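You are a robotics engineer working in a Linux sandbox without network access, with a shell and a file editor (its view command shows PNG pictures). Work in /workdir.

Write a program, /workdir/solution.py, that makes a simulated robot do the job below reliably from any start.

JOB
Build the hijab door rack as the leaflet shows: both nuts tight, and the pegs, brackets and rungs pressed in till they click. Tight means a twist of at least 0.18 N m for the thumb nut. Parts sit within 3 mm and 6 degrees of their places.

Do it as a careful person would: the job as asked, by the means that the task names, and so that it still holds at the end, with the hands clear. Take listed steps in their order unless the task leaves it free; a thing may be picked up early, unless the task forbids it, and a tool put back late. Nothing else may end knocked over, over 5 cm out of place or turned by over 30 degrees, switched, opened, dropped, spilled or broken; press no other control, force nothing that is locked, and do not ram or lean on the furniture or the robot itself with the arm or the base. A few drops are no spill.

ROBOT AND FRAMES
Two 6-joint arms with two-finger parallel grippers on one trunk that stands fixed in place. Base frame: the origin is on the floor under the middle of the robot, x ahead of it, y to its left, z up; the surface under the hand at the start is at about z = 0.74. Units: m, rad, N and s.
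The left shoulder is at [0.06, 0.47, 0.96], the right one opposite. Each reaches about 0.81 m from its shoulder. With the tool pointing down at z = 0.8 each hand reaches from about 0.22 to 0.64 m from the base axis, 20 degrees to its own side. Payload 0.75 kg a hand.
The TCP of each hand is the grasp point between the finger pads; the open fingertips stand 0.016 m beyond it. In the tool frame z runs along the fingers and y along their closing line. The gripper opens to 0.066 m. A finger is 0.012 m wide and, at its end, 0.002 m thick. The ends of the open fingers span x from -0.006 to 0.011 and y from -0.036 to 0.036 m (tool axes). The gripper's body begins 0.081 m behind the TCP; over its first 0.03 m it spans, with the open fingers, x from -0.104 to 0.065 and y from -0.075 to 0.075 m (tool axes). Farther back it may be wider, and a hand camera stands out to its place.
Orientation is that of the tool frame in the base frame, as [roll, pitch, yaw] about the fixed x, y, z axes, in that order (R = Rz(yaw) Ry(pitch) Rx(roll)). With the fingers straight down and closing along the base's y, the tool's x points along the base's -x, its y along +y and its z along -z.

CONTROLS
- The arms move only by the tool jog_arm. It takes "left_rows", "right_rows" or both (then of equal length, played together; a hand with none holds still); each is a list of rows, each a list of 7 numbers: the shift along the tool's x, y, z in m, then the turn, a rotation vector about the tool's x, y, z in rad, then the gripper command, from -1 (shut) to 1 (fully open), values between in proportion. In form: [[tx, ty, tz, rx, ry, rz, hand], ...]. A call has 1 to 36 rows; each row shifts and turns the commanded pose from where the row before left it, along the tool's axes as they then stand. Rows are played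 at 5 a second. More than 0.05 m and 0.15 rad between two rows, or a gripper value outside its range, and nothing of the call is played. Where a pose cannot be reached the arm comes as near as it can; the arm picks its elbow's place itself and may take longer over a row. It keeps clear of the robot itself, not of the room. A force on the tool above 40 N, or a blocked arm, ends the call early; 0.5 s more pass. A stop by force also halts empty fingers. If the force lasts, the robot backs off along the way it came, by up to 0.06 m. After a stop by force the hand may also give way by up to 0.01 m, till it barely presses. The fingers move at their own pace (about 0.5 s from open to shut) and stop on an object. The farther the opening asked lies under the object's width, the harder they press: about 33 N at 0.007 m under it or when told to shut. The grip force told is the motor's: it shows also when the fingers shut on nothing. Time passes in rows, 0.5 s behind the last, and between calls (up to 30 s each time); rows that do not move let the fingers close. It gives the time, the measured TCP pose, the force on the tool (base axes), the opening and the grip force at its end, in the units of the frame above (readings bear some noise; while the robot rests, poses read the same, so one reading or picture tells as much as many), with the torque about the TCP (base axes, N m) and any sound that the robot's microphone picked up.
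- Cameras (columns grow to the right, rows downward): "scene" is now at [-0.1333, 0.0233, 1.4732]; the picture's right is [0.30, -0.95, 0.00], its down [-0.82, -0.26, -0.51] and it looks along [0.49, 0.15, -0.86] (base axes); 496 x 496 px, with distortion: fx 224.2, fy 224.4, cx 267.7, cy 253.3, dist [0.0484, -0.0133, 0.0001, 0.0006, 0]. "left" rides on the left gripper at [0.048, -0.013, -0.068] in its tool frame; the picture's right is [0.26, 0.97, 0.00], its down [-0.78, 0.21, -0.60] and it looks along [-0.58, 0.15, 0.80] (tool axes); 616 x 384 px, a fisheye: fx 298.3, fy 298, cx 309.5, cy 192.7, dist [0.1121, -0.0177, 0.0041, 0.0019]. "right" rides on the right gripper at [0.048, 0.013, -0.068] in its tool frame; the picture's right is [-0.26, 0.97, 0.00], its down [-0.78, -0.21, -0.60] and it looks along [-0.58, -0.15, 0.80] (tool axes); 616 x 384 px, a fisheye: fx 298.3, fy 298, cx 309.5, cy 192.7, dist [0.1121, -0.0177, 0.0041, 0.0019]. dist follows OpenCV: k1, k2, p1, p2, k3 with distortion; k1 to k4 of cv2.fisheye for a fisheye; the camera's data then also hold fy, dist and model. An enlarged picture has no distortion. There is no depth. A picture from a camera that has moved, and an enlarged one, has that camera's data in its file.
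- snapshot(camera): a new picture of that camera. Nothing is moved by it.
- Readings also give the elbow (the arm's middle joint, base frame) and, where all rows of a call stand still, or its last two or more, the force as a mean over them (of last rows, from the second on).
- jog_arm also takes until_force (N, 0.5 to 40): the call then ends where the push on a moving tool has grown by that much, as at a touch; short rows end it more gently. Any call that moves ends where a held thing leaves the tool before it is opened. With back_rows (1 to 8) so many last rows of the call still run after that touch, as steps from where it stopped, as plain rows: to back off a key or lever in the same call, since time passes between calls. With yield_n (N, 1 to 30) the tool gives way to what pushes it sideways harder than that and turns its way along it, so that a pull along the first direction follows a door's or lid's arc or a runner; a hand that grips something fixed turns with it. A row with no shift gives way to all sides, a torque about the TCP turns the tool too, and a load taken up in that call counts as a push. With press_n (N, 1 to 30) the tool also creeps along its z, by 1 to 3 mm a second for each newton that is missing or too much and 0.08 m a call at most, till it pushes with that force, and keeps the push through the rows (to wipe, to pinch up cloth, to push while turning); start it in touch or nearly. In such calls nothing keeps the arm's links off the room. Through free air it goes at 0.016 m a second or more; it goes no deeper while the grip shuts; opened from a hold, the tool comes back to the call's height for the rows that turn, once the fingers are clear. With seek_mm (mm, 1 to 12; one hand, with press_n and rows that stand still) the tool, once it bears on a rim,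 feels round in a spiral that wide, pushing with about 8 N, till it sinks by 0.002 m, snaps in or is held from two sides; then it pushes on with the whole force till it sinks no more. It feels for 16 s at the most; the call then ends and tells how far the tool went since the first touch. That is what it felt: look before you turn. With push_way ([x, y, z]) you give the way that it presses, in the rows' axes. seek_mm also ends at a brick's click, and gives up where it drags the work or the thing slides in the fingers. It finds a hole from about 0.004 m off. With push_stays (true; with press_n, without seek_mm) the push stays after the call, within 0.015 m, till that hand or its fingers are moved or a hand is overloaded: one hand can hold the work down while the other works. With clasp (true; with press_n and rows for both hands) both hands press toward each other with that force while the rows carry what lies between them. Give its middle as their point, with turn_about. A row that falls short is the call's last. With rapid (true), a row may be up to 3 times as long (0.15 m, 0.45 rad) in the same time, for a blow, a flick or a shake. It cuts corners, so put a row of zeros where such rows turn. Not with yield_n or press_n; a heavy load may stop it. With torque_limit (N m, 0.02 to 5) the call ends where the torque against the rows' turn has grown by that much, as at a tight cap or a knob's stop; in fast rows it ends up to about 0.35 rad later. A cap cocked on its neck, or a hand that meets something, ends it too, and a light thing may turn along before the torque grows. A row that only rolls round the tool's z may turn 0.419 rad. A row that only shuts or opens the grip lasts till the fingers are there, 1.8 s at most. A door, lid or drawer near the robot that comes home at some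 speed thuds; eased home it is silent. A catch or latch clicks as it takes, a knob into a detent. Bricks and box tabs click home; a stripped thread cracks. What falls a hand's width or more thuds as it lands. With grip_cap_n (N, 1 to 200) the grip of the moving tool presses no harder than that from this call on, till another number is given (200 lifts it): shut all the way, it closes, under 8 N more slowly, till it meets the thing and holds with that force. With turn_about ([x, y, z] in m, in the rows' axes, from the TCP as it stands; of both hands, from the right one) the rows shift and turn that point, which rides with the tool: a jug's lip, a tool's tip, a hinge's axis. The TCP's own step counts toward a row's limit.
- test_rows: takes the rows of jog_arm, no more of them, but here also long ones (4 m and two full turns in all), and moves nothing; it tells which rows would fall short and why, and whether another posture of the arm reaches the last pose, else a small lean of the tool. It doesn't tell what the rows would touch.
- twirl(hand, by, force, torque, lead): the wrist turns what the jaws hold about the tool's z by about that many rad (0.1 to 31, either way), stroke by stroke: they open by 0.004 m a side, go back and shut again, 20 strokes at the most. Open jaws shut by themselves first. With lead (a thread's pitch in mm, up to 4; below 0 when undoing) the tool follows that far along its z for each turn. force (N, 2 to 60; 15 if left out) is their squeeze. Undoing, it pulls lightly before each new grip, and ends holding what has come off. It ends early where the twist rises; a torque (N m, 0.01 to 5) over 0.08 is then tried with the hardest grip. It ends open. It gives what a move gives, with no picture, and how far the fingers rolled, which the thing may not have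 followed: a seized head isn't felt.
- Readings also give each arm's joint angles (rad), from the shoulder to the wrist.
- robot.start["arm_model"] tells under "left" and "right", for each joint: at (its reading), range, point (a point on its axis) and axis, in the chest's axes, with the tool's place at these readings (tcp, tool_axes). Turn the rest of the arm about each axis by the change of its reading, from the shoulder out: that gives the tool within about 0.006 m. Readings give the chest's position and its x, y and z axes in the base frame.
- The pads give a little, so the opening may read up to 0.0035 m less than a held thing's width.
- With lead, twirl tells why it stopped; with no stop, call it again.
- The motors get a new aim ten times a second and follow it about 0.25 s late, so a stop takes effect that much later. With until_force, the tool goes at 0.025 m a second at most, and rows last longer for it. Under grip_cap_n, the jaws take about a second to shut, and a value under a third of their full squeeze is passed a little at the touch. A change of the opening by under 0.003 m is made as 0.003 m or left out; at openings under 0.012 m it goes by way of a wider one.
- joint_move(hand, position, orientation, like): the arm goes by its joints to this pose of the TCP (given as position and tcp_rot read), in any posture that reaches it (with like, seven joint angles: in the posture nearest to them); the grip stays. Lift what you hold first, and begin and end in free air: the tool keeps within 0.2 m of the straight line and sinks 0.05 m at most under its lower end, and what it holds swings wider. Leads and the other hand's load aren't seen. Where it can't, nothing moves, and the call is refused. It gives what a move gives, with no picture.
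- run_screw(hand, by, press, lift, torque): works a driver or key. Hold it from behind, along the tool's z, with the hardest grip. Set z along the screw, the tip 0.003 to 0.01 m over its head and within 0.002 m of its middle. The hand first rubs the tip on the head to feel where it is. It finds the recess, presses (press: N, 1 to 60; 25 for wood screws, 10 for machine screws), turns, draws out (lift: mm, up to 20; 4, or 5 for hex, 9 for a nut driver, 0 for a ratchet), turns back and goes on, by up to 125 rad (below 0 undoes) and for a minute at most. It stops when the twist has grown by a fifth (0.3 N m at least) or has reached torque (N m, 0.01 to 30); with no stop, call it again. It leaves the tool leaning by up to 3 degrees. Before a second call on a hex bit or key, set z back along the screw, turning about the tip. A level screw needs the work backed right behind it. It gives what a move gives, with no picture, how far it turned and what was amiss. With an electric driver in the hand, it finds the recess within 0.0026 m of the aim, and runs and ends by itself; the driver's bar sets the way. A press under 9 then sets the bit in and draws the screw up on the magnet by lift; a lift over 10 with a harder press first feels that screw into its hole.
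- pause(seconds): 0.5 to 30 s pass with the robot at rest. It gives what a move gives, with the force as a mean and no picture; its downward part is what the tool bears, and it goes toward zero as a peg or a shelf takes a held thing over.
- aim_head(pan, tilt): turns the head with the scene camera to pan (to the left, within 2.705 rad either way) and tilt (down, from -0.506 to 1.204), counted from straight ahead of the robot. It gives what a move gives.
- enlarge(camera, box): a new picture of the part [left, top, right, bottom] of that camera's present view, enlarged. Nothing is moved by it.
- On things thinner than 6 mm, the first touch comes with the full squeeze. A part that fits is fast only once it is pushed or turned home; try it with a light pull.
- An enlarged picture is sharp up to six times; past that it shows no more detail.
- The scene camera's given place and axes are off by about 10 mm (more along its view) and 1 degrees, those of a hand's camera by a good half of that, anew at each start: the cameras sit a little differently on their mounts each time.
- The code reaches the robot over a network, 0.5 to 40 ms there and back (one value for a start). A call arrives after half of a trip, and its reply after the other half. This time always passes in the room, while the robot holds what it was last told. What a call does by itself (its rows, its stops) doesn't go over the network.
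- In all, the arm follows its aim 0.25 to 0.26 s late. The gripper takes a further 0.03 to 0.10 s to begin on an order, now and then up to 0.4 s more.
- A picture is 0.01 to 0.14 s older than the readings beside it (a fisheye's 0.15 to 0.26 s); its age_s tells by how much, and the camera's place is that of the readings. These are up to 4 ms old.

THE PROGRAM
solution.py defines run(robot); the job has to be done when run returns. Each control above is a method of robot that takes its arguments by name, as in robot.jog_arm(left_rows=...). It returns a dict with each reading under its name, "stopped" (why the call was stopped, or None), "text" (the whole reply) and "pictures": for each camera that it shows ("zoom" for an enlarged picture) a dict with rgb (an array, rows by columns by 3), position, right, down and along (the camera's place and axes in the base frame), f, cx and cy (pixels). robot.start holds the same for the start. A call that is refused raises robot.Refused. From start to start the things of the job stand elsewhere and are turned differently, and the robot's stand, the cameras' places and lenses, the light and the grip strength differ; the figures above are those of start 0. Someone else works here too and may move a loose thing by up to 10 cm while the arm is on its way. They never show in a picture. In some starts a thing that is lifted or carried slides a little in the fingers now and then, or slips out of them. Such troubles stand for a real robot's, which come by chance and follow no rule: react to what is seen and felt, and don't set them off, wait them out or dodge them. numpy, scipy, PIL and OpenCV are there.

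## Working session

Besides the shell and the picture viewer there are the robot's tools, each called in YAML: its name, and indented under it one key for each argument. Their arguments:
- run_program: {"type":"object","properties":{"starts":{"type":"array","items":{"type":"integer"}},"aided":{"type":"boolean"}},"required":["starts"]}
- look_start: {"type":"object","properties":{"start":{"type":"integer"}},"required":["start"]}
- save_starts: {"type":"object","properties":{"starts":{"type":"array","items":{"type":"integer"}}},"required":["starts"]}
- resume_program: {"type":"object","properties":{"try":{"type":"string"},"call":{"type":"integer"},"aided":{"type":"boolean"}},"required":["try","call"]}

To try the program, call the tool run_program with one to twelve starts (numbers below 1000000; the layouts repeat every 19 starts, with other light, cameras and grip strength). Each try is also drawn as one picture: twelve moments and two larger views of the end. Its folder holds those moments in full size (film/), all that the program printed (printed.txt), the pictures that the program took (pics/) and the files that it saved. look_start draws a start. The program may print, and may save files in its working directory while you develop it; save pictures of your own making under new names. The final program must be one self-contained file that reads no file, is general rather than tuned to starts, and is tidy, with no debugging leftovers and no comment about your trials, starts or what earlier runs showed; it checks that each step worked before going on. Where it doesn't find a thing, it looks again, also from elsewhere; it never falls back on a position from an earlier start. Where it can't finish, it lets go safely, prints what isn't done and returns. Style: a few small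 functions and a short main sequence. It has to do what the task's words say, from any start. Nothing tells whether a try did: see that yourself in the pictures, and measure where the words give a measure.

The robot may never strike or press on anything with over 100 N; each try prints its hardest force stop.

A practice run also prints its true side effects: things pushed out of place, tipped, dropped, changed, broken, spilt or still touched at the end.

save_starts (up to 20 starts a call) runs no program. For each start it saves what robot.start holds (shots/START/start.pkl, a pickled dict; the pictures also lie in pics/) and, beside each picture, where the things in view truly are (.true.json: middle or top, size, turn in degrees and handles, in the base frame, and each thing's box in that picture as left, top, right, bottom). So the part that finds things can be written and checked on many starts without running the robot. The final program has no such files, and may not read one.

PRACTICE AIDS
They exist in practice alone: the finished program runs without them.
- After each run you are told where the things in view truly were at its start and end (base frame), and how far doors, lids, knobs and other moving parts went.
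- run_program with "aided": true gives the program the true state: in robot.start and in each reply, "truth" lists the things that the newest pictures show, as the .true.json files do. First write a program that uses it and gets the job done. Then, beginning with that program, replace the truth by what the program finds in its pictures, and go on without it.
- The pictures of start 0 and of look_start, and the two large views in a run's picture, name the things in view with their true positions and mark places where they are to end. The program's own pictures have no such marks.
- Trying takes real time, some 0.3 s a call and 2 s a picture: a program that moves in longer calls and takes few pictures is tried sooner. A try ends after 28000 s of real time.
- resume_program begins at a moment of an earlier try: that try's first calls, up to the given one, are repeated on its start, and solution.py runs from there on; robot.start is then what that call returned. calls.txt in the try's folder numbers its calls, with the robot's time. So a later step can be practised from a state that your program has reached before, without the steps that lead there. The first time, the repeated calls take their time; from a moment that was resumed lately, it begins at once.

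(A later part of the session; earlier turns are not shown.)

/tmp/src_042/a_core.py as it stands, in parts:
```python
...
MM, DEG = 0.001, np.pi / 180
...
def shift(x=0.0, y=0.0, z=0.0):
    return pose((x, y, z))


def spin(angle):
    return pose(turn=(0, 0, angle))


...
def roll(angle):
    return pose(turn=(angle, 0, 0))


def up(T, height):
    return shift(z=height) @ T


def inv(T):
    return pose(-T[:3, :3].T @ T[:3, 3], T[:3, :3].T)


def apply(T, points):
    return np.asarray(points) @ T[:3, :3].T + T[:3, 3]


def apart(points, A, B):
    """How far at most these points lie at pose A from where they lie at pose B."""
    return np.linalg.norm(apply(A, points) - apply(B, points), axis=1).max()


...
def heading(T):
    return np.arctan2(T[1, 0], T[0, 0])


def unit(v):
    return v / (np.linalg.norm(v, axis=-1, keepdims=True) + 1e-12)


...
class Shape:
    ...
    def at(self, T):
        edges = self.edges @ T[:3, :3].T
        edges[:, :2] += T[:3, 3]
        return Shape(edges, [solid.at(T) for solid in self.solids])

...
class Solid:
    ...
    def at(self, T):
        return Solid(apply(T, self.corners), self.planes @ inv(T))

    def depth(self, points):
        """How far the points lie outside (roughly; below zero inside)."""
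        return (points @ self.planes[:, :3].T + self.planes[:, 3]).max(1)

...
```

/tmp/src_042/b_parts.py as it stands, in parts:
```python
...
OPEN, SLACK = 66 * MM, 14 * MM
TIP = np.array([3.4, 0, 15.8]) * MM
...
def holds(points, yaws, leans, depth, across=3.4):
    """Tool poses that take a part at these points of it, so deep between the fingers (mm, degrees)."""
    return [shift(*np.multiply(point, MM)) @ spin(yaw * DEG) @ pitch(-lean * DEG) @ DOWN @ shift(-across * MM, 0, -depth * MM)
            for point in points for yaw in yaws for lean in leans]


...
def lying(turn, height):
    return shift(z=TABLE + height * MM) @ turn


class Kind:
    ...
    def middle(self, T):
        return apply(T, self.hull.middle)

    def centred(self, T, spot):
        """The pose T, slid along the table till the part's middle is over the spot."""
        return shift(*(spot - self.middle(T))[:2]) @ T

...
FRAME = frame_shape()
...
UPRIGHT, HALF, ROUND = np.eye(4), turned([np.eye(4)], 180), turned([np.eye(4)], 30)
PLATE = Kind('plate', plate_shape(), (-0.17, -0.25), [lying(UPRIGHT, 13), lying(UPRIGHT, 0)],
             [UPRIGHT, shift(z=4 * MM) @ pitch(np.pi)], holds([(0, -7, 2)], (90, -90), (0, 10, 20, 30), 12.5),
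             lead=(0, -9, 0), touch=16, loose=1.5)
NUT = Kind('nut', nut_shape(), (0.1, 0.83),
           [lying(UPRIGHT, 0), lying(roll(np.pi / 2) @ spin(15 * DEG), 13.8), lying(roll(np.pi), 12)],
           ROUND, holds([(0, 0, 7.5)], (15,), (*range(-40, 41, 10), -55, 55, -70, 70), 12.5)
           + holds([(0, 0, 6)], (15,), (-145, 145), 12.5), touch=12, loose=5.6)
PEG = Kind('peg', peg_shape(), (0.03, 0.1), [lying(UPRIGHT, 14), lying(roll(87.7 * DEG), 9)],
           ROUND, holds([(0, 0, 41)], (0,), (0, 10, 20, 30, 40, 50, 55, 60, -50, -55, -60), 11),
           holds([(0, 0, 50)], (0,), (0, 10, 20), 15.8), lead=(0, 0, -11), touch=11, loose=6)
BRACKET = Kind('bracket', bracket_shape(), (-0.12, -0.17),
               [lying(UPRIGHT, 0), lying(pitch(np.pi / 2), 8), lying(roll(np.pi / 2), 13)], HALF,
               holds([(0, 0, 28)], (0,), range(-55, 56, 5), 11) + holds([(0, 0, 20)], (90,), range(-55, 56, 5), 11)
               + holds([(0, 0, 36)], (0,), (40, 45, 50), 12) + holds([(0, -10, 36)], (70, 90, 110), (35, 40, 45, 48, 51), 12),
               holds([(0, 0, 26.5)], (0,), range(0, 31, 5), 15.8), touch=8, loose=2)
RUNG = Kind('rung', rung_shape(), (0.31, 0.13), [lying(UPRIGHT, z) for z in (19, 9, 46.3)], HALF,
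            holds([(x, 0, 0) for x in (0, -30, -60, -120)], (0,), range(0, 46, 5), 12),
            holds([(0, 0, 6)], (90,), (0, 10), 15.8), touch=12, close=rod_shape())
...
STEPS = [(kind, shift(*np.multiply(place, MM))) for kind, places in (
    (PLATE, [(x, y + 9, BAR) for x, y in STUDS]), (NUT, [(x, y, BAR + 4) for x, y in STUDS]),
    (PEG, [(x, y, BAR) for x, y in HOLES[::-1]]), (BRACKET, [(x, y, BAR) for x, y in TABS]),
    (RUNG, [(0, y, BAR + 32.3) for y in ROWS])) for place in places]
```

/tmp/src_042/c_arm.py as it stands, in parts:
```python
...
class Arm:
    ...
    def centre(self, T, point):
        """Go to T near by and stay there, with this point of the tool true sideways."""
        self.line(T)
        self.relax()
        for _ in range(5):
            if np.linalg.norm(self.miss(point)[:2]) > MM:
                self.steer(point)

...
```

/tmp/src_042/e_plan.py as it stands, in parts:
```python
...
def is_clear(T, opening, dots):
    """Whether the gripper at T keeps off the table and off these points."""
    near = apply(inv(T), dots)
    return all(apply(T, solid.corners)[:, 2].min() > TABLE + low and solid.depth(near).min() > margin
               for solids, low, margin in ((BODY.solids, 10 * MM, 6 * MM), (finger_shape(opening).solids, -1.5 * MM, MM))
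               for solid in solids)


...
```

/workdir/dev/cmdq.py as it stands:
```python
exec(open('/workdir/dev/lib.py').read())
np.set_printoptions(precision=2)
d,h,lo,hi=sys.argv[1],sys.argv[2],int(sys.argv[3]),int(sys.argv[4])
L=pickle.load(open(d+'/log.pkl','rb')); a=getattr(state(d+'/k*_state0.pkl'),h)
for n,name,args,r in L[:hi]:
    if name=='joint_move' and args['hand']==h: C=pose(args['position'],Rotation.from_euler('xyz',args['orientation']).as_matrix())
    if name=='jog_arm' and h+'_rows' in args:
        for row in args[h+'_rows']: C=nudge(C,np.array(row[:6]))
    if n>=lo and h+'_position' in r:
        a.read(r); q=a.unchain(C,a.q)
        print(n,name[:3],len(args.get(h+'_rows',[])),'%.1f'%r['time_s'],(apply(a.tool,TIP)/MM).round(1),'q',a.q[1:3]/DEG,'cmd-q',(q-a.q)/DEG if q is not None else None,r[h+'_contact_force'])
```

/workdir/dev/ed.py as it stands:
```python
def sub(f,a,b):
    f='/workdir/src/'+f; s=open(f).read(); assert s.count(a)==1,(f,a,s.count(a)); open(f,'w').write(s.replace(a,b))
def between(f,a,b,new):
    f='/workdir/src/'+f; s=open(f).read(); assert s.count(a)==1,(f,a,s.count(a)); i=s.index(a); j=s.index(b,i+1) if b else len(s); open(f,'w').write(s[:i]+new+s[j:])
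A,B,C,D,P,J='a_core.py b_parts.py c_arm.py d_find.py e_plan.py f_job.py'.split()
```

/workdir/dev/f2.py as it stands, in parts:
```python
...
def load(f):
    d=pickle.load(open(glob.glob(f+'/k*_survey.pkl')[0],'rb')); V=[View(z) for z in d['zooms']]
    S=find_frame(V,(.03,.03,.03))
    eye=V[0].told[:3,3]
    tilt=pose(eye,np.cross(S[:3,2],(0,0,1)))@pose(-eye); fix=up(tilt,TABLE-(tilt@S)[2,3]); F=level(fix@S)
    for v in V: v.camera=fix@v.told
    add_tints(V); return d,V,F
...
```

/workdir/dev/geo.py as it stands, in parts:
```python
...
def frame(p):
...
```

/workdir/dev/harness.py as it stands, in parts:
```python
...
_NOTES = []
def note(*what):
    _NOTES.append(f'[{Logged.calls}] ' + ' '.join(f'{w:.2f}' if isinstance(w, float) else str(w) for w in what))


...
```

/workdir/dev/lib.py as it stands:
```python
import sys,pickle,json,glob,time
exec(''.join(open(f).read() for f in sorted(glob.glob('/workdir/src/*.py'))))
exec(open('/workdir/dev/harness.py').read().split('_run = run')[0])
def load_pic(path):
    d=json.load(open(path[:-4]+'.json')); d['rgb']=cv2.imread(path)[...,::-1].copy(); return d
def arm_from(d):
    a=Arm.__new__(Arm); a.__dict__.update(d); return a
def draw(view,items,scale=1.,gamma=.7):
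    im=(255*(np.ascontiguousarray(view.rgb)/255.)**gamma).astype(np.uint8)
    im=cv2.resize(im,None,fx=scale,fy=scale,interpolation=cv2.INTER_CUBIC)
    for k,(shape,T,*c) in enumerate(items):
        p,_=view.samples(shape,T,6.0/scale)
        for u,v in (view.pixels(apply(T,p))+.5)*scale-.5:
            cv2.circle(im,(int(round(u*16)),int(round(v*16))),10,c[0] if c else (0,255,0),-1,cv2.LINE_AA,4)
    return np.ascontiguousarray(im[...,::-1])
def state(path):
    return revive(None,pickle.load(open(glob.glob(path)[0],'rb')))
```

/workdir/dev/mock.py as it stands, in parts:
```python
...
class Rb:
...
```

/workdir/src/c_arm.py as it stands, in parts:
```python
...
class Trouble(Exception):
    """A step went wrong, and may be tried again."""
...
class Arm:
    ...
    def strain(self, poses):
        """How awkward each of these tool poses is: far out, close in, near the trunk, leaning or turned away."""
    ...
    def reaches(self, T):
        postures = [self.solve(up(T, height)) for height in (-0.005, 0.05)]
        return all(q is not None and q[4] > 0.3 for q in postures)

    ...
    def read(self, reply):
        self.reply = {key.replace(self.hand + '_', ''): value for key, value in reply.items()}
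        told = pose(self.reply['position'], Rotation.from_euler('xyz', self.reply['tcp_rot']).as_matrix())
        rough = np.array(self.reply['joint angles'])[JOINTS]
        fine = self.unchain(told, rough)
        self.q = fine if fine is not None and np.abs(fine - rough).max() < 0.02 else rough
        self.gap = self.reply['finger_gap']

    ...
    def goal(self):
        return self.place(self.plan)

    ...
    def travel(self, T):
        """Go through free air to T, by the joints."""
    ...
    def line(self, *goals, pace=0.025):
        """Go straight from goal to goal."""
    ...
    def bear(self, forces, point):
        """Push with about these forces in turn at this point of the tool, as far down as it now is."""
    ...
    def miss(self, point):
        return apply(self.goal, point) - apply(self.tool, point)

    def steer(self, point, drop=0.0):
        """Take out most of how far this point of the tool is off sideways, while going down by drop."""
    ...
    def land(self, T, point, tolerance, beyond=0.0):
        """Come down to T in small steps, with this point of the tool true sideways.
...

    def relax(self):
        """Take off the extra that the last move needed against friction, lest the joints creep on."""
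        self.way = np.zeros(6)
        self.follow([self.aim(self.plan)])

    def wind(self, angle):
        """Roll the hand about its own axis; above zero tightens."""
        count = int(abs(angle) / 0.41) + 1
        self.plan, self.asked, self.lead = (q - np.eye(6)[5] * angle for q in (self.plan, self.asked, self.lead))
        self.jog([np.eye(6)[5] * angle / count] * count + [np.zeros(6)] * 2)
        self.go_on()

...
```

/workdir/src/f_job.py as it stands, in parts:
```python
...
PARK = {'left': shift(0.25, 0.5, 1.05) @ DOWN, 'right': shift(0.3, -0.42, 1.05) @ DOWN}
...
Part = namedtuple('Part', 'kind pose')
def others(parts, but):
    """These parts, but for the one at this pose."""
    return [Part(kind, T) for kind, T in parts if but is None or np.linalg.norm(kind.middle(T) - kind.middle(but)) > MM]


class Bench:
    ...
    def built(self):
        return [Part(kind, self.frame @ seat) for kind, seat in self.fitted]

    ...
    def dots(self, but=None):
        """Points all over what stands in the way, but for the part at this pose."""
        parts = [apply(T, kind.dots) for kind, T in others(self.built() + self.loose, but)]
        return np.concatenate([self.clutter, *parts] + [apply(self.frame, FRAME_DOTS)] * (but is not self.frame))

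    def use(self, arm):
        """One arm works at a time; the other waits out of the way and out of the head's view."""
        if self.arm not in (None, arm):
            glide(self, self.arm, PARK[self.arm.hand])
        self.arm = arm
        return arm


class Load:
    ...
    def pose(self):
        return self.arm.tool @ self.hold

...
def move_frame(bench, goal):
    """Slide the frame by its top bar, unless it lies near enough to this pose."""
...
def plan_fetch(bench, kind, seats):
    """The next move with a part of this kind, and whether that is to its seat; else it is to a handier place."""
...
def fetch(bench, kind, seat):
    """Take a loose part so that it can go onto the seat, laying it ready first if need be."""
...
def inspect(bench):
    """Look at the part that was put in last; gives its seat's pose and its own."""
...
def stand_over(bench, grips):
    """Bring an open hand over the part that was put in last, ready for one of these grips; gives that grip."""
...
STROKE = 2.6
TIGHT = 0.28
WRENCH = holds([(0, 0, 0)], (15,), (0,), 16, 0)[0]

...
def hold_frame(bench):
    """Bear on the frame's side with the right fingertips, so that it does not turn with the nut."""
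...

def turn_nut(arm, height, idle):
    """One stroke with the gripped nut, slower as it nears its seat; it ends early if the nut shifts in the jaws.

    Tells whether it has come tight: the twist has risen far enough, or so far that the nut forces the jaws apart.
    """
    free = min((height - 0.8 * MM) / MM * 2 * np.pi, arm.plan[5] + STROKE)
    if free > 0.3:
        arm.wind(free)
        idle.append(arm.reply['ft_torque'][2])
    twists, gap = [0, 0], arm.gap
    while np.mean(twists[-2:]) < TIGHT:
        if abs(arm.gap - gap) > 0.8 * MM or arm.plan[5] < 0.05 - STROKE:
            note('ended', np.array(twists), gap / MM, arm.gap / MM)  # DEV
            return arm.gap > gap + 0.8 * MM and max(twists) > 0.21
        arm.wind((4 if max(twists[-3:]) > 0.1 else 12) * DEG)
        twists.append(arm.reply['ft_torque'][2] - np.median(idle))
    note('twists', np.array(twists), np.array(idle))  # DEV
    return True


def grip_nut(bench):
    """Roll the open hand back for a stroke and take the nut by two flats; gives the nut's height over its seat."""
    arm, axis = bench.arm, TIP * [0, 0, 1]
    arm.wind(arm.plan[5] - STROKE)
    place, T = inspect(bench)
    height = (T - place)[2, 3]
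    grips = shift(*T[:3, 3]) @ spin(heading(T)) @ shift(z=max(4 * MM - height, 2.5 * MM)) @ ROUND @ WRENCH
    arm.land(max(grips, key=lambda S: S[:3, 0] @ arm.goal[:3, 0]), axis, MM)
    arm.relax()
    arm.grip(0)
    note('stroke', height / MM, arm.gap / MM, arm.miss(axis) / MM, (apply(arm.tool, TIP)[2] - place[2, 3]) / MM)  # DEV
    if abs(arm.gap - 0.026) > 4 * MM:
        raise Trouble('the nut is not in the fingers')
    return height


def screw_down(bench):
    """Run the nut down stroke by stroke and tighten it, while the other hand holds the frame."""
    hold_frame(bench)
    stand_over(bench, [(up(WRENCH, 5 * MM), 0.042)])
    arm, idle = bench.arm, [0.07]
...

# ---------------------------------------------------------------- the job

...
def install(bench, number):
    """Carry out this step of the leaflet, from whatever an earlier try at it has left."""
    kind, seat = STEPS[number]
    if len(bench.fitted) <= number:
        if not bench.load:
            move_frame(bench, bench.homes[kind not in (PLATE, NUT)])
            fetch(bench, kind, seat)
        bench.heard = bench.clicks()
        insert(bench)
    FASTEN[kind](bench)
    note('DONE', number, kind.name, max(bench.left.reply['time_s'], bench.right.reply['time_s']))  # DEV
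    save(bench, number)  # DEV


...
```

```bash
cd /workdir && python3 dev/cmdq.py runs/046_start78 left 443 472 | cut -c1-200; grep -E "frame moved|learn" runs/046_start78/notes.txt | sed -n '6,8p' | cut -c1-200
```

```text
443 jog 28 535.6 [517.2 101.9 802.4] q [57.22 42.93] cmd-q [ 0.52 -0.99 -0.11 -0.17 -0.81 -0.19] [-8.3, 6.9, 0.6]
444 jog 9 537.9 [521.5  95.3 801. ] q [57.49 42.69] cmd-q [ 0.44 -1.28  0.17  0.01 -0.6   0.4 ] [4.3, -2.5, 0.6]
445 pau 0 538.9 [521.4  95.3 800.9] q [57.46 42.75] cmd-q [ 0.44 -1.25  0.11  0.01 -0.56  0.39] [3.2, -1.8, 0.2]
447 jog 2 540.1 [520.   96.2 782. ] q [58.01 45.37] cmd-q [ 0.13 -0.67  0.46 -0.07 -0.69  0.15] [0.8, -0.9, 1.7]
448 jog 1 540.8 [519.5  96.4 778.5] q [58.14 45.8 ] cmd-q [ 0.08 -0.57  0.17  0.13 -0.35 -0.07] [1.1, -0.4, 1.0]
449 jog 1 541.5 [516.7  97.9 772.4] q [58.32 46.65] cmd-q [ 0.09 -0.5  -0.56 -0.02 -0.17 -0.13] [-5.2, 3.6, 0.8]
450 jog 1 542.2 [519.   95.8 769.7] q [58.75 46.31] cmd-q [ 0.07 -0.65 -0.27 -0.13 -0.16 -0.12] [1.8, -0.5, 1.2]
451 jog 1 542.9 [519.8  95.4 767.8] q [58.89 46.42] cmd-q [ 0.06 -0.51 -0.22 -0.06 -0.06 -0.23] [0.7, -1.1, 1.0]
452 jog 1 543.9 [519.5  95.4 769.7] q [58.87 46.08] cmd-q [ 0.09 -1.31 -0.36 -0.25 -0.4  -0.27] [-2.3, 2.0, 0.1]
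453 jog 2 545.0 [519.7  94.8 769.7] q [58.82 46.17] cmd-q [ 0.04 -1.26 -0.46 -0.2  -0.19 -0.33] [-0.4, -0.8, -0.8]
454 jog 15 548.5 [522.7  99.2 768.9] q [58.92 46.13] cmd-q [ 0.2  -1.37 -0.4  -0.12 -0.35 -0.21] [-4.6, 4.3, 0.1]
455 jog 2 549.6 [522.9  99.4 769. ] q [58.99 45.97] cmd-q [ 0.19 -1.44 -0.24 -0.01 -0.5  -0.25] [-0.9, 1.1, -0.3]
456 jog 2 550.5 [522.2 100.  800.4] q [56.33 45.09] cmd-q [ 0.19 -2.06 -1.25  0.01 -0.    0.02] [-0.4, -0.9, -2.9]
457 jog 15 554.0 [521.4  95.4 809.2] q [56.13 43.78] cmd-q [ 0.13 -1.86  0.04  0.02 -1.08  0.23] [-1.7, 1.6, -0.8]
458 pau 0 555.0 [521.5  95.3 809.5] q [56.16 43.66] cmd-q [ 0.13 -1.89  0.16  0.02 -1.17  0.23] [-1.3, 1.8, -0.9]
460 jog 2 556.2 [519.6  96.7 781.2] q [57.77 46.  ] cmd-q [ 0.04 -0.64  0.47 -0.14 -0.63 -0.22] [1.3, -0.9, 0.9]
461 jog 1 557.0 [517.8  98.2 775.8] q [57.71 47.18] cmd-q [ 0.05 -0.35 -0.56 -0.14  0.15 -0.19] [-2.9, 1.6, 1.6]
462 jog 1 557.7 [516.   99.9 770.9] q [58.32 46.92] cmd-q [ 0.06 -0.7  -0.23 -0.11 -0.85 -0.17] [-5.9, 4.3, 1.1]
463 jog 1 558.4 [519.4  97.6 770. ] q [58.54 46.69] cmd-q [ 0.08 -0.62 -0.08  0.01 -0.67 -0.08] [0.2, 0.0, 2.0]
464 jog 1 559.1 [519.3  96.7 767.7] q [58.54 47.14] cmd-q [ 0.08 -0.37 -0.35 -0.01 -0.16 -0.04] [0.4, -0.5, 1.3]
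465 jog 3 560.2 [517.6  98.6 775.2] q [57.88 46.96] cmd-q [ 0.07 -0.74 -0.49 -0.08  0.   -0.04] [3.3, -2.8, 1.3]
466 jog 1 561.0 [517.3  98.9 772.4] q [58.24 46.79] cmd-q [ 0.08 -0.84 -0.25 -0.03 -0.59 -0.07] [-0.6, 1.8, 1.3]
467 jog 1 561.8 [517.6  98.4 770.2] q [58.42 46.87] cmd-q [ 0.1  -0.75 -0.3  -0.06 -0.8   0.05] [-7.3, 5.5, 1.6]
468 jog 1 562.5 [517.7  97.5 765.6] q [58.78 47.07] cmd-q [ 0.08 -0.84 -0.46 -0.18 -0.58 -0.01] [-8.2, 6.0, 1.3]
469 jog 1 563.2 [518.7  96.9 767. ] q [58.99 46.38] cmd-q [ 0.08 -1.13  0.16 -0.13 -1.04 -0.05] [-8.0, 5.2, 0.9]
470 jog 1 563.9 [520.5  95.4 770.3] q [58.92 45.86] cmd-q [ 0.09 -1.78  0.3  -0.16 -1.01  0.09] [-3.8, 3.4, 0.5]
471 jog 2 565.0 [520.2  93.1 770.2] q [58.91 45.92] cmd-q [-0.03 -1.77  0.24 -0.37 -0.62 -0.02] [-0.6, -0.6, -0.1]
472 jog 15 568.0 [529.2 106.9 769.8] q [58.61 46.59] cmd-q [  0.81  -1.48  -0.41   0.32   0.09 -55.39] [2.8, -2.4, 0.2]
[27] learn [15.92  1.81 -0.87] [ 0.02  0.04 -0.03  1.67  0.25 -0.44 -1.91  2.41 -4.05] res [0.17 0.31 0.16 0.28 0.14 0.2 ]
[52] frame moved [394.76 243.26] [0.45 4.47 0.   0.   0.   0.57]
[55] learn [-3.86 -1.36 -0.11] [-0.   -0.01 -0.01 -0.52 -0.03 -0.18  0.25 -0.97  2.14] res [0. 0. 0. 0. 0. 0.]
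```

```bash
cd /workdir && awk -F'[][]' '($2>=170 && $2<=330)||($2>=1074 && $2<=1140)' runs/046_start92/notes.txt | grep -E "FETCH|STAGE|TRY|in\?|held|TROUBLE|>>|EXAM|gripped|DONE|put down" | cut -c1-150 | head -60; ls runs/046_start92/v1[01]*exam* runs/046_start92/k1*; echo; awk -F'[][]' '$2>=1390 && $2<=2000' runs/046_start91/notes.txt | grep -E "TROUBLE|DONE|twists" | cut -c1-150
```

```text
[173] TRY plate 0 2.86
[175] held plate 0.91 [ 0.08 -0.04 -0.17  0.19  0.16 -0.04]
[175]   in? [0.83 0.26 2.88]
[180] DONE 1 plate 225.90
[180] FETCH nut left 0.01 [0.34 0.54 0.74] [0.51 0.4  0.76] 0.00
[190] gripped 26.20 27.18 [-0.93 -0.21  0.68  0.16 -0.34  0.06]
[192]   >> jog_arm stopped in row 5 (left hand): the held thing left the tool; the commanded pose is now the measured one []
[192] TROUBLE stopped in row 5 (left hand): the held thing left the tool; the commanded pose is now the measured one install/insert/present/glide/line
[214] EXAMINED nut 0.74 [309.7  556.52 748.25] [-0.01  0.01 -1.  ]
[214] STAGE nut left 6.42 [0.31 0.56 0.75] [0.38 0.2  0.76] 145.00
[223] gripped 25.00 27.18 [ 0.02  1.9  -1.42  0.03  0.16 -0.02]
[228] held nut 0.74 [ 0.97  0.17 -1.74  0.34 -3.73  0.7 ]
[235] put down [ 1.55 -0.48 -1.22  1.9  -3.24  0.48]
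[241] EXAMINED nut 0.70 [382.55 194.6  753.03] [0.27 0.96 0.01]
[241] STAGE nut left 2.24 [0.38 0.2  0.75] [0.42 0.22 0.75] 70.00
[250] gripped 25.00 27.18 [-1.18  0.63 -0.47 -0.37 -0.13  0.2 ]
[254] held nut 0.56 [ 1.6  -0.06 -1.47 -0.06  0.84  0.55]
[261] put down [ 1.4  -0.18  1.4   0.34  0.57  0.12]
[266] EXAMINED nut 0.86 [416.44 224.57 743.08] [-0.01 -0.02  1.  ]
[266] FETCH nut left 0.03 [0.42 0.22 0.74] [0.51 0.41 0.76] 0.00
[281] gripped 26.90 27.18 [-0.39  0.12 -0.27 -0.15  0.2   0.26]
[282]   >> jog_arm stopped in row 4 (left hand): the held thing left the tool; the commanded pose is now the measured one []
[282] TROUBLE stopped in row 4 (left hand): the held thing left the tool; the commanded pose is now the measured one install/fetch/take/line/follow/go
[304] EXAMINED nut 0.85 [416.11 229.52 743.09] [0. 0. 1.]
[304] FETCH nut left 0.02 [0.42 0.23 0.74] [0.51 0.41 0.76] 0.00
[313] gripped 25.00 27.18 [ 0.22 -0.3  -0.32  0.   -0.04  0.08]
[317] held nut 0.77 [-0.25  0.2  -0.64  0.54  0.2   3.55]
[326] TRY nut 0 5.62
[328] held nut 0.87 [ 0.06  0.05 -0.06 -0.01 -0.08  3.14]
[328]   in? [0.19 0.34 6.31]
[1074] DONE 6 peg 1277.30
[1074] FETCH peg left 0.01 [0.4  0.46 0.75] [0.5  0.28 0.75] 0.00
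[1083] gripped 19.50 20.00 [ 0.6   0.05 -0.41  0.03  0.   -0.1 ]
[1087] held peg 0.71 [ 0.79  0.05  0.24  0.04 -0.14  0.46]
[1097]   >> jog_arm stopped in row 1 (left hand): the held thing left the tool; the commanded pose is now the measured one []
[1097] TROUBLE stopped in row 1 (left hand): the held thing left the tool; the commanded pose is now the measured one install/insert/feel_in/land/line
[1118] EXAMINED peg 0.79 [362.83 334.18 750.17] [0.   1.   0.03]
[1118] TROUBLE no peg is within reach install/fetch/plan_fetch
[1132] TROUBLE no peg is within reach install/fetch/plan_fetch
runs/046_start92/k1022_state6.pkl
runs/046_start92/k1074_state7.pkl
runs/046_start92/k1110_survey.pkl
runs/046_start92/k1115_survey.pkl
runs/046_start92/k1118_examine.pkl
runs/046_start92/k1132_survey.pkl
runs/046_start92/k1146_survey.pkl
runs/046_start92/k1160_survey.pkl
runs/046_start92/k1174_survey.pkl
runs/046_start92/k1188_survey.pkl
runs/046_start92/k1202_survey.pkl
runs/046_start92/v1118_examined.jpg

[1390] TROUBLE the nut is not in the fingers install/screw_down/grip_nut
[1691] TROUBLE the nut does not run down install/screw_down
[1761] twists [0.   0.   0.35 0.28] [0.07]
[1769] DONE 3 nut 1860.80
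[1846] DONE 4 peg 1950.60
[1911] DONE 5 peg 2014.10
[1958] DONE 6 peg 2059.50
[1961] TROUBLE the peg has shifted install/fetch/take
```

View /workdir/runs/046_start92/v1118_examined.jpg

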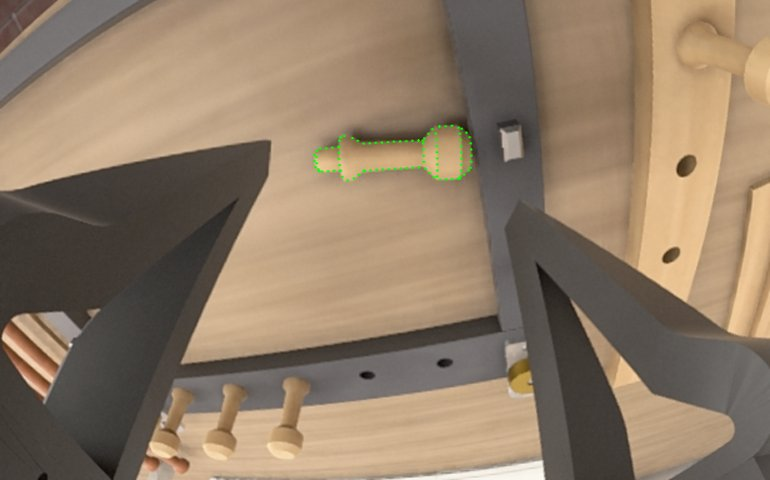

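```bash
cd /workdir && python3 - <<'E'
import pickle,numpy as np
np.set_printoptions(linewidth=200, suppress=True, precision=1)
L=pickle.load(open('/workdir/runs/046_start92/log.pkl','rb'))
for n,name,a,r in L:
    if (1083<=n<=1099) and name=='jog_arm' and 'left_rows' in a:
        print(n,len(a['left_rows']),r['time_s'],np.array(r['left_position'])*1000,r['left_contact_force'],r['left_finger_gap'],r['left_grip_force'],[l for l in r['text'].split('\n') if 'heard' in l])
E
grep -E "heard" runs/046_start92/notes.txt | grep -v snap | head
```

```text
1083 2 1287.2 [408.3 449.4 807.9] [-1.4, 0.0, 3.0] 0.0195 33.1 []
1084 4 1288.5 [409.5 449.6 834.2] [0.0, 0.6, -3.4] 0.0195 33.5 []
1085 13 1292.2 [485.9 234.5 834.8] [-4.5, 1.5, 1.7] 0.0195 33.2 []
1088 3 1294.6 [502.5 256.7 831.7] [0.9, -0.4, 1.0] 0.0192 33.2 []
1089 1 1295.3 [502.6 256.5 828.5] [-0.4, 1.3, 1.5] 0.0192 32.4 []
1090 1 1296.0 [502.7 255.4 824.6] [-0.3, -0.4, 1.5] 0.0192 33.3 []
1091 1 1296.7 [501.  255.2 820.8] [-0.9, 0.4, 2.3] 0.0192 33.3 []
1092 2 1297.6 [502.4 256.3 830.7] [1.2, 0.2, 0.9] 0.0192 32.7 []
1093 1 1298.4 [502.4 256.2 827.9] [0.6, 0.3, 2.4] 0.0192 33.1 []
1094 1 1299.1 [502.4 256.2 824.8] [-0.3, 0.9, 1.7] 0.0192 33.2 []
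1095 1 1299.8 [502.7 254.5 822.5] [1.0, -0.6, 1.9] 0.0192 33.2 []
1096 1 1300.5 [502.9 255.4 819. ] [0.9, 0.0, 1.6] 0.0198 0.1 []
1097 1 1300.9 [502.8 255.4 818.9] [-0.1, -1.7, 1.9] 0.0 22.9 []
1099 3 1303.0 [496.4 258.6 849.1] [0.1, -0.8, -3.2] 0.0 23.1 []
```

```bash
cd /workdir && cat > dev/dbg92.py <<'E'
exec(open('/workdir/dev/lib.py').read())
B=state('/workdir/runs/046_start92/k1074_state7.pkl')
print(B.frame[:3,3],[ (k.name,T[:3,3].round(3)) for k,T in B.loose if k is PEG])
T=PEG.centred(spin(np.pi)@lying(roll(87.7*DEG),9),np.array([.36283,.33418,0])); print(T)
B.loose=[p for p in B.loose if not(p.kind is PEG and abs(p.pose[0,3]-.40)<.02)]+[Part(PEG,T)]
seats=B.frame@STEPS[7][1]@PEG.turns
for arm in (B.left,B.right):
  for g,o in PEG.grips:
    out=[]
    for poses in (T@PEG.turns,seats):
        st=arm.strain(poses@g); i=np.argsort(st)[:12]
        out.append(' '.join(f"{st[k]:.0f}{'' if is_clear(poses[k]@g,o,B.dots(T)) else 'x'}{'' if arm.reaches(poses[k]@g) else 'r'}" for k in i if st[k]<60))
    print(arm.hand,round(np.arccos(-g[2,2])/DEG*np.sign(g[0,2]+1e-9)),out)
E
python3 dev/dbg92.py
```

```text
[0.4  0.23 0.74] [('peg', array([0.35, 0.46, 0.75])), ('peg', array([0.4 , 0.46, 0.75]))]
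[[-1.   -0.    0.    0.36]
 [ 0.   -0.04  1.    0.32]
 [ 0.    1.    0.04  0.75]
 [ 0.    0.    0.    1.  ]]
left 0 ['15x 16xr 19x 19x 22x 22x 27x 27x 30x 30x 31x 34x', '0 0 0 0 1 1 1 2 2 3 3 4r']
left 10 ['12x 16x 19x 19xr 22x 25x 25x 28x 28x 31x 32x 34x', '0 0 0 1 1 1 2 2 2 3 4 4r']
left 20 ['9x 14x 16x 23xr 24x 25xr 26x 27xr 30x 31x 33x 34x', '1 1 1 1 2 2 2 3 3 4 4 5r']
left 30 ['7x 12x 13x 24x 25x 27xr 29xr 30xr 32x 33xr 33x 34xr', '2r 2r 2 2 3 3 3 4 4 5 6 7r']
left 40 ['5x 11x 11x 23x 24x 32xr 33xr 33x 34xr 35x 36xr 37xr', '3r 3r 3 4 4 4 5 5x 6 8']
left 50 ['4x 10x 10x 22x 29x 33x 37xr 37xr 38xr 38xr 43xr 44xr', '5r 5 5 5 6 6 7 7x 9']
left 55 ['3x 9x 10x 22x 32x 33xr 38xr 39xr 40xr 40xr 47xr 49xr', '6r 6 6 7x 7 7x 8 8x 11r']
left 60 ['3x 9x 10x 21x 33xr 36x 39xr 41xr 42xr 43xr 51xr 53xr', '7r 7 7 8x 8x 8x 9x 10x']
left -50 ['4x 9x 11x 21x 31xr 36xr 37xr 37xr 39xr 39xr 54xr', '5x 5 6x 6 6 7 7 8 9r']
left -55 ['3x 8x 11x 20x 31xr 37xr 39xr 40xr 41xr 41xr 57xr', '6 7x 7x 7 7x 8x 9 10r 10x']
left -60 ['2x 8x 10xr 20x 31xr 37xr 40xr 42x 43xr 43xr 59xr', '7x 8x 8x 8x 8x 9x 10x 11x']
right 0 ['', '']
right 10 ['', '']
right 20 ['', '']
right 30 ['', '']
right 40 ['', '']
right 50 ['', '']
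right 55 ['', '']
right 60 ['', '']
right -50 ['', '']
right -55 ['', '']
right -60 ['', '']
```

```bash
cd /workdir && python3 - <<'E'
exec(open('/workdir/dev/ed.py').read())
sub(C,'''    def relax(self):''','''    def centre(self, T, point):
        """Go to T near by, but keep the height, and stay there with this point of the tool true sideways."""
        self.line(up(T, (self.goal - T)[2, 3]))
        self.relax()
        for _ in range(5):
            if np.linalg.norm(self.miss(point)[:2]) > MM:
                self.steer(point)

    def relax(self):''')
between(J,"def turn_nut(arm, height, idle):","# ---------------------------------------------------------------- the job",'''def turn_nut(arm, height, idle):
    """One stroke with the gripped nut, slower as it nears its seat.

    Tells whether it has come tight: the twist has risen far enough, or so far that the nut forces the jaws apart.
    """
    free = min((height - 0.8 * MM) / MM * 2 * np.pi, arm.plan[5] + STROKE)
    if free > 0.3:
        arm.wind(free)
        idle.append(arm.reply['ft_torque'][2])
    twists, narrowest = [0, 0], arm.gap
    while np.mean(twists[-2:]) < TIGHT and np.mean(twists[-3:]) < TIGHT - 0.03:
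        if arm.gap > narrowest + 0.8 * MM and max(twists) > TIGHT - 0.06:
            break
        if arm.gap < 23.5 * MM or arm.plan[5] < 0.05 - STROKE:
            return False
        arm.wind((4 if max(twists[-5:]) > 0.1 else 12) * DEG)
        twists.append(arm.reply['ft_torque'][2] - np.median(idle))
        narrowest = min(narrowest, arm.gap)
    note('twists', np.array(twists), np.array(idle))  # DEV
    return True


def grip_nut(bench):
    """Roll the open hand back and take the nut by two flats, clear of the plate; gives its height over its seat."""
    arm, axis = bench.arm, TIP * [0, 0, 1]
    arm.wind(arm.plan[5] - STROKE)
    place, T = inspect(bench)
    grips = shift(*T[:2, 3], place[2, 3]) @ spin(heading(T)) @ ROUND @ WRENCH
    grip = max(grips, key=lambda S: S[:3, 0] @ arm.goal[:3, 0])

    def is_level():
        return abs(apply(arm.tool, axis)[2] - apply(grip, axis)[2]) < 3 * MM
    for _ in range(4):
        if not is_level():
            arm.land(grip, axis, 1.5 * MM)
        arm.centre(grip, axis)
        if is_level() and np.linalg.norm(arm.miss(axis)[:2]) < 2 * MM:
            break
    arm.grip(0)
    note('stroke', (T - place)[2, 3] / MM, arm.gap / MM, arm.miss(axis) / MM, _, (apply(arm.tool, axis)[2] - place[2, 3]) / MM)  # DEV
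    if abs(arm.gap - 0.026) > 4 * MM:
        raise Trouble('the nut is not in the fingers')
    return (T - place)[2, 3]


def screw_down(bench):
    """Run the nut down stroke by stroke and tighten it, while the other hand holds the frame."""
    hold_frame(bench)
    stand_over(bench, [(WRENCH, 0.042)])
    arm, idle = bench.arm, [0.07]
    for _ in range(14):
        tight = turn_nut(arm, grip_nut(bench), idle)
        arm.grip(0.042)
        if tight:
            break
    arm.line(up(arm.goal, 0.035))
    place, T = inspect(bench)
    bench.use(None)
    bench.right.bear([(0, 0, 0)], TIP)
    bench.use(bench.right).line(up(bench.right.goal, 0.04))
    if not tight or (T - place)[2, 3] > 1.5 * MM:
        raise Trouble('the nut does not run down')


''')
sub(J,"WRENCH = holds([(0, 0, 0)], (15,), (0,), 16, 0)[0]","WRENCH = holds([(0, 0, 4.5)], (15,), (0,), 16, 0)[0]")
sub(J,'''    if len(bench.fitted) <= number:
        if not bench.load:
            move_frame(bench, bench.homes[kind not in (PLATE, NUT)])
            fetch(bench, kind, seat)
''','''    if not bench.load:
        move_frame(bench, bench.homes[kind not in (PLATE, NUT)])
    if len(bench.fitted) <= number:
        if not bench.load:
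            fetch(bench, kind, seat)
''')
E
python3 - <<'E'
import pickle,numpy as np,glob,re
# how did the bearing change do?
for b in ('042','046'):
    T={}
    for f in glob.glob(f'/workdir/runs/{b}_start*/notes.txt'):
        for l in open(f):
            m=re.search(r'TRY (\w+) (\d+)',l)
            if m: T.setdefault(m.group(1),[]).append(int(m.group(2)))
    print(b,{k:(v.count(0),len(v)) for k,v in T.items()})
E
```

```text
042 {'plate': (22, 22), 'nut': (22, 22), 'peg': (55, 55), 'bracket': (66, 78), 'rung': (35, 36)}
046 {'plate': (24, 25), 'nut': (23, 23), 'peg': (48, 49), 'bracket': (54, 55), 'rung': (27, 29)}
```

```bash
cd /workdir && cat > dev/fall.py <<'E'
"""python3 dev/fall.py kind n seed : planning for fallen parts, with perfect perception"""
src=open('/workdir/dev/mock.py').read().split("for s in map(int")[0]
exec(src)
import collections,copy
kind={'peg':PEG,'bracket':BRACKET,'plate':PLATE,'rung':RUNG,'nut':NUT}[sys.argv[1]]; N=int(sys.argv[2]); rng=np.random.default_rng(int(sys.argv[3]))
runs=[d for d in sorted(glob.glob('/workdir/runs/046_start*')+glob.glob('/workdir/runs/042_start*')) if glob.glob(d+'/k*_state18.pkl')]
def hits(T,B):
    p=apply(T,kind.dots)
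    if any(s.depth(p).min()<-1e-4 for s in FRAME.at(B.frame).solids): return True
    for k,S in B.built()+B.loose:
        if np.linalg.norm(k.middle(S)-kind.middle(T))<k.hull.radius+kind.hull.radius and any(s.at(S).depth(p).min()<0 for s in k.shape.solids): return True
    return len(B.clutter) and cKDTree(B.clutter).query(p)[0].min()<0.003
def examine(bench,kind,spot,ways): bench.loose.append(Part(kind,kind.centred(kind.on_table[0 if ways[0][2,2]>.5 or len(ways) else 1],spot)))
res=collections.Counter()
for it in range(N):
    d=rng.choice(runs); n=rng.choice([i for i,(k,_) in enumerate(STEPS) if k is kind])
    B=state(f'{d}/k*_state{n}.pkl'); B.robot=Rb()
    for a in (B.left,B.right): a.was=0; a.hover=0; a.opening=OPEN; a.travel(PARK[a.hand])
    B.arm=None
    B.frame=B.homes[kind not in (PLATE,NUT)]
    ch,_=plan_fetch(B,kind,B.frame@STEPS[n][1]@kind.turns); B.loose=others(B.loose,ch.poses[0])
    a,b=ch.poses[0][:3,3],(B.frame@STEPS[n][1])[:3,3]
    for _ in range(500):
        u=np.clip(rng.uniform(-.2,1.4),0,1); spot=a+(b-a)*u+rng.normal(size=3)*(.05 if kind is PEG else .025)
        r=rng.integers(len(kind.on_table)); T=kind.centred(spin(rng.uniform(0,7) if kind is not RUNG else heading(ch.poses[int(u>.5)])+rng.normal()*.3)@kind.on_table[r],spot)
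        if not hits(T,B) and apply(T,kind.dots)[:,0].min()>B.edge: break
    else: continue
    rolled=False
    if rng.random()<(.7 if kind is PEG else .3):
        w=unit(np.cross(T[:3,2],(0,0,1))) if kind is PEG else unit(np.r_[rng.normal(size=2),0])
        for k in range(120 if kind is PEG else 20):
            S=pose(w*MM)@T
            if hits(S,B): rolled=True; break
            if apply(S,kind.dots)[:,0].min()<B.edge or kind.middle(S)[0]>.68 or kind.middle(S)[1]>.62: break
            T=S
    B.loose=[p for p in B.loose if p.kind is not kind]+[Part(kind,T)] if len(sys.argv)>4 else B.loose+[Part(kind,T)]
    _NOTES.clear(); t0=time.time()
    try:
        if len(sys.argv)>4: install(B,n)
        else:
            for m in range(n,18):
                if STEPS[m][0] is kind: install(B,m)
        end='ok'
    except Trouble as e: end=str(e)+' '+'/'.join(f.name for f in _tb.extract_tb(e.__traceback__)[2:])
    res[end]+=1
    L=inv(B.homes[kind not in (PLATE,NUT)])@T
    if end!='ok' or time.time()-t0>40: print(d[-2:],n,'rest',r,'touch' if rolled else '',kind.middle(T)[:2].round(3),'in frame',(kind.middle(L)[:2]/MM).round(),'z',L[:2,2].round(1),'x',L[:2,0].round(1),end[:50],sum('STAGE' in l for l in _NOTES),f'{time.time()-t0:.0f}s',flush=True)
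print(dict(res))
E
(timeout 550 python3 dev/fall.py peg 40 0 only > /tmp/f1.txt 2>&1 & timeout 550 python3 dev/fall.py bracket 40 0 only > /tmp/f2.txt 2>&1; wait); cat /tmp/f1.txt /tmp/f2.txt | cut -c1-170; nproc
```

```text
83 7 rest 0 touch [0.4  0.39] in frame [-183.   24.] z [-0.6  0.8] x [-0.8 -0.6] no peg is within reach fetch/plan_fetch 0 1s
70 5 rest 0 touch [0.42 0.1 ] in frame [121.  39.] z [0.2 1. ] x [-1.   0.2] no peg is within reach fetch/plan_fetch 0 0s
77 6 rest 0  [0.42 0.27] in frame [-50.  29.] z [0.7 0.7] x [-0.7  0.7] no peg is within reach fetch/plan_fetch 0 0s
74 8 rest 0  [0.54 0.32] in frame [-119.  151.] z [1.  0.2] x [-0.2  1. ] no peg is within reach fetch/plan_fetch 0 1s
77 8 rest 0 touch [0.64 0.47] in frame [-250.  247.] z [-0.6  0.8] x [-0.8 -0.6] no peg is within reach fetch/plan_fetch 0 0s
72 7 rest 0  [0.59 0.27] in frame [-92. 215.] z [0.9 0.4] x [-0.4  0.9] no peg is within reach fetch/plan_fetch 0 0s
59 6 rest 0  [0.59 0.18] in frame [ 63. 185.] z [0.9 0.4] x [-0.4  0.9] no peg is within reach fetch/plan_fetch 0 0s
77 6 rest 0  [0.56 0.2 ] in frame [ 17. 170.] z [0.9 0.4] x [-0.4  0.9] no peg is within reach fetch/plan_fetch 0 0s
91 4 rest 0  [0.44 0.23] in frame [-61.  70.] z [-1.   0.2] x [-0.2 -1. ] no peg is within reach fetch/plan_fetch 0 1s
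79 8 rest 0  [0.59 0.36] in frame [-147.  205.] z [-0.1  1. ] x [-1.  -0.1] no peg is within reach fetch/plan_fetch 0 0s
73 7 rest 0 touch [0.47 0.3 ] in frame [-97.  71.] z [-1.   0.2] x [-0.2 -1. ] no peg is within reach fetch/plan_fetch 0 1s
70 4 rest 0 touch [0.61 0.42] in frame [-205.  226.] z [1.  0.3] x [-0.3  1. ] no peg is within reach fetch/plan_fetch 0 0s
74 8 rest 0  [0.61 0.21] in frame [ -7. 228.] z [-0.4  0.9] x [-0.9 -0.4] no peg is within reach fetch/plan_fetch 0 0s
81 8 rest 0 touch [0.56 0.39] in frame [-164.  163.] z [1.  0.3] x [-0.3  1. ] no peg is within reach fetch/plan_fetch 0 0s
76 4 rest 0  [0.64 0.3 ] in frame [-78. 268.] z [-0.5  0.9] x [-0.9 -0.5] no peg is within reach fetch/plan_fetch 0 0s
85 7 rest 0  [0.54 0.3 ] in frame [-95. 150.] z [-1. -0.] x [ 0. -1.] no peg is within reach fetch/plan_fetch 0 1s
72 6 rest 0 touch [0.41 0.3 ] in frame [-123.   36.] z [ 0.3 -0.9] x [1.  0.3] no peg is within reach fetch/plan_fetch 0 1s
63 6 rest 0  [0.59 0.28] in frame [-65. 187.] z [0.9 0.4] x [-0.4  0.9] no peg is within reach fetch/plan_fetch 0 0s
73 8 rest 0  [0.6  0.22] in frame [-10. 207.] z [-0.3  0.9] x [-0.9 -0.3] no peg is within reach fetch/plan_fetch 0 0s
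80 4 rest 0 touch [0.56 0.1 ] in frame [147. 168.] z [0.8 0.5] x [-0.5  0.8] no peg is within reach fetch/plan_fetch 0 0s
91 8 rest 0  [0.28 0.35] in frame [-184.  -95.] z [ 0.4 -0.9] x [0.9 0.4] no peg is within reach fetch/plan_fetch 0 0s
85 4 rest 0 touch [0.55 0.27] in frame [-64. 154.] z [0.8 0.6] x [-0.6  0.8] no peg is within reach fetch/plan_fetch 0 0s
75 5 rest 0 touch [0.47 0.17] in frame [50. 70.] z [-1.   0.2] x [-0.2 -1. ] no peg is within reach fetch/plan_fetch 0 1s
61 8 rest 0  [0.68 0.26] in frame [-43. 283.] z [-1.  -0.1] x [ 0.1 -1. ] no peg is within reach fetch/plan_fetch 0 0s
77 8 rest 0 touch [0.6  0.46] in frame [-243.  209.] z [-0.1  1. ] x [-1.  -0.1] no peg is within reach fetch/plan_fetch 0 0s
81 7 rest 0  [0.46 0.41] in frame [-190.   66.] z [-0.9  0.5] x [-0.5 -0.9] no peg is within reach fetch/plan_fetch 0 1s
{'no peg is within reach fetch/plan_fetch': 26, 'ok': 14}
83 9 rest 1  [0.55 0.11] in frame [ 98. 168.] z [-0.6  0.8] x [-0.  0.] no bracket is within reach fetch/plan_fetch 0 0s
73 13 rest 1  [ 0.34 -0.13] in frame [341. -55.] z [ 0. -1.] x [ 0. -0.] no bracket is within reach fetch/plan_fetch 0 1s
81 14 rest 1  [0.34 0.04] in frame [185. -49.] z [-0.4  0.9] x [-0.  0.] no bracket is within reach fetch/plan_fetch 0 0s
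80 9 rest 2  [0.39 0.19] in frame [53.  1.] z [0.9 0.5] x [-0.5  0.9] no bracket is within reach fetch/plan_fetch 0 0s
63 11 rest 2  [ 0.52 -0.14] in frame [355. 116.] z [ 0.8 -0.6] x [0.6 0.8] no bracket is within reach fetch/plan_fetch 0 1s
74 10 rest 1  [0.44 0.2 ] in frame [-1. 56.] z [-0.1  1. ] x [-0.  0.] no bracket is within reach fetch/plan_fetch 0 0s
83 13 rest 1  [ 0.34 -0.15] in frame [355. -38.] z [1.  0.2] x [0. 0.] no bracket is within reach fetch/plan_fetch 0 1s
76 13 rest 2  [ 0.48 -0.06] in frame [285. 103.] z [ 0.6 -0.8] x [0.8 0.6] no bracket is within reach fetch/plan_fetch 0 1s
73 12 rest 1 touch [0.42 0.03] in frame [179.  25.] z [0.1 1. ] x [0. 0.] no bracket is within reach fetch/plan_fetch 0 0s
59 9 rest 1  [0.38 0.34] in frame [-103.  -18.] z [0.5 0.9] x [0. 0.] no bracket is within reach fetch/plan_fetch 0 0s
85 14 rest 1  [ 0.34 -0.08] in frame [282. -53.] z [-0.  1.] x [-0.  0.] no bracket is within reach fetch/plan_fetch 0 0s
75 14 rest 2  [ 0.31 -0.12] in frame [346. -88.] z [ 0.3 -1. ] x [1.  0.3] no bracket is within reach fetch/plan_fetch 0 0s
81 12 rest 2  [ 0.42 -0.05] in frame [275.  22.] z [ 0. -1.] x [1. 0.] no bracket is within reach fetch/plan_fetch 0 1s
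82 11 rest 1  [0.33 0.21] in frame [  0. -46.] z [0.1 1. ] x [0. 0.] no bracket is within reach fetch/plan_fetch 0 1s
77 10 rest 2  [0.37 0.32] in frame [-107.  -20.] z [0.2 1. ] x [-1.   0.2] no bracket is within reach fetch/plan_fetch 0 1s
72 9 rest 2  [0.55 0.19] in frame [-14. 177.] z [-0.2  1. ] x [-1.  -0.2] no bracket is within reach fetch/plan_fetch 0 0s
61 13 rest 1  [ 0.38 -0.04] in frame [261. -21.] z [ 1.  -0.1] x [ 0. -0.] no bracket is within reach fetch/plan_fetch 0 1s
{'ok': 23, 'no bracket is within reach fetch/plan_fetch': 17}
2
```

```bash
cd /workdir && python3 - <<'E'
import pickle,numpy as np,glob,re,os
for d in sorted(glob.glob('runs/0*_start*')):
    if not os.path.exists(d+'/notes.txt') or not os.path.exists(d+'/log.pkl'): continue
    N=open(d+'/notes.txt').read().split('\n')
    grasps=[int(re.match(r'\[(\d+)',l).group(1)) for l in N if '] gripped' in l]
    if len(grasps)<3: continue
    L=pickle.load(open(d+'/log.pkl','rb')); R={n:r for n,name,a,r in L}; ev=[]; kind=None; g=None
    for l in N:
        m=re.match(r'\[(\d+)\] (FETCH|STAGE) (\w+)',l)
        if m: kind=m.group(3)
        m=re.match(r'\[(\d+)\] gripped',l)
        if m: g=int(m.group(1))
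        m=re.match(r'\[(\d+)\] TROUBLE (.*)',l)
        if m and ('left the tool' in l or 'does not sit' in l or 'met something install/insert' in l) and 'screw_down' not in l and g in R:
            n=int(m.group(1)); n=max(k for k in R if k<=n and 'time_s' in R[k]); ev.append(f"{kind}#{grasps.index(g)}@{R[n]['time_s']-R[g]['time_s']:.0f}s")
    slides=[l.split()[2] for l in N if '] held' in l and np.abs(np.array(l[l.rindex('[')+1:-1].split(),float)[[0,2]]).max()>3]
    print(d[5:],len(grasps),ev,slides,end=' | ')
E
```

```text
027_start0 9 [] [] | 028_start0 7 [] [] | 034_start0 22 ['rung#18@2s', 'rung#20@4s', 'rung#21@1s'] [] | 035_start0 3 [] [] | 036_start20 19 [] [] | 036_start22 17 [] [] | 036_start23 51 [] ['rung', 'rung', 'rung', 'rung', 'rung', 'rung', 'rung', 'rung', 'rung', 'rung', 'rung', 'rung', 'rung', 'rung', 'rung', 'rung', 'rung', 'rung', 'rung', 'rung', 'rung', 'rung', 'rung', 'rung', 'rung', 'rung', 'rung', 'rung', 'rung', 'rung', 'rung', 'rung', 'rung'] | 036_start25 17 [] [] | 036_start26 21 ['nut#3@3s'] ['rung', 'rung'] | 036_start27 21 [] ['rung', 'rung'] | 036_start30 22 [] [] | 036_start32 17 [] [] | 036_start34 3 [] [] | 036_start35 3 [] [] | 036_start36 3 [] [] | 036_start37 17 [] ['nut'] | 037_start20 9 [] [] | 037_start22 9 ['None#0@4s', 'nut#3@2s'] [] | 037_start25 21 [] [] | 038_start39 3 [] [] | 038_start40 3 [] [] | 038_start41 3 [] [] | 038_start42 3 [] [] | 038_start43 3 [] [] | 038_start45 3 [] [] | 038_start51 3 [] [] | 038_start53 4 [] [] | 038_start54 3 [] [] | 038_start55 3 [] [] | 038_start56 3 [] [] | 039_start0 21 [] [] | 042_start59 23 [] ['rung'] | 042_start60 22 [] [] | 042_start61 21 [] [] | 042_start62 22 [] [] | 042_start63 21 [] [] | 042_start65 21 [] [] | 042_start70 21 [] [] | 042_start72 21 [] ['plate'] | 042_start73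 21 [] [] | 042_start74 21 [] [] | 042_start75 23 ['bracket#12@9s'] ['bracket'] | 046_start76 21 [] [] | 046_start77 20 [] [] | 046_start78 4 [] [] | 046_start79 22 [] [] | 046_start80 21 [] [] | 046_start81 22 [] [] | 046_start82 21 [] ['rung'] | 046_start83 21 [] [] | 046_start84 3 [] [] | 046_start85 22 [] [] | 046_start91 21 [] [] | 046_start92 12 ['nut#2@3s', 'nut#5@2s', 'peg#11@14s'] [] | 
```

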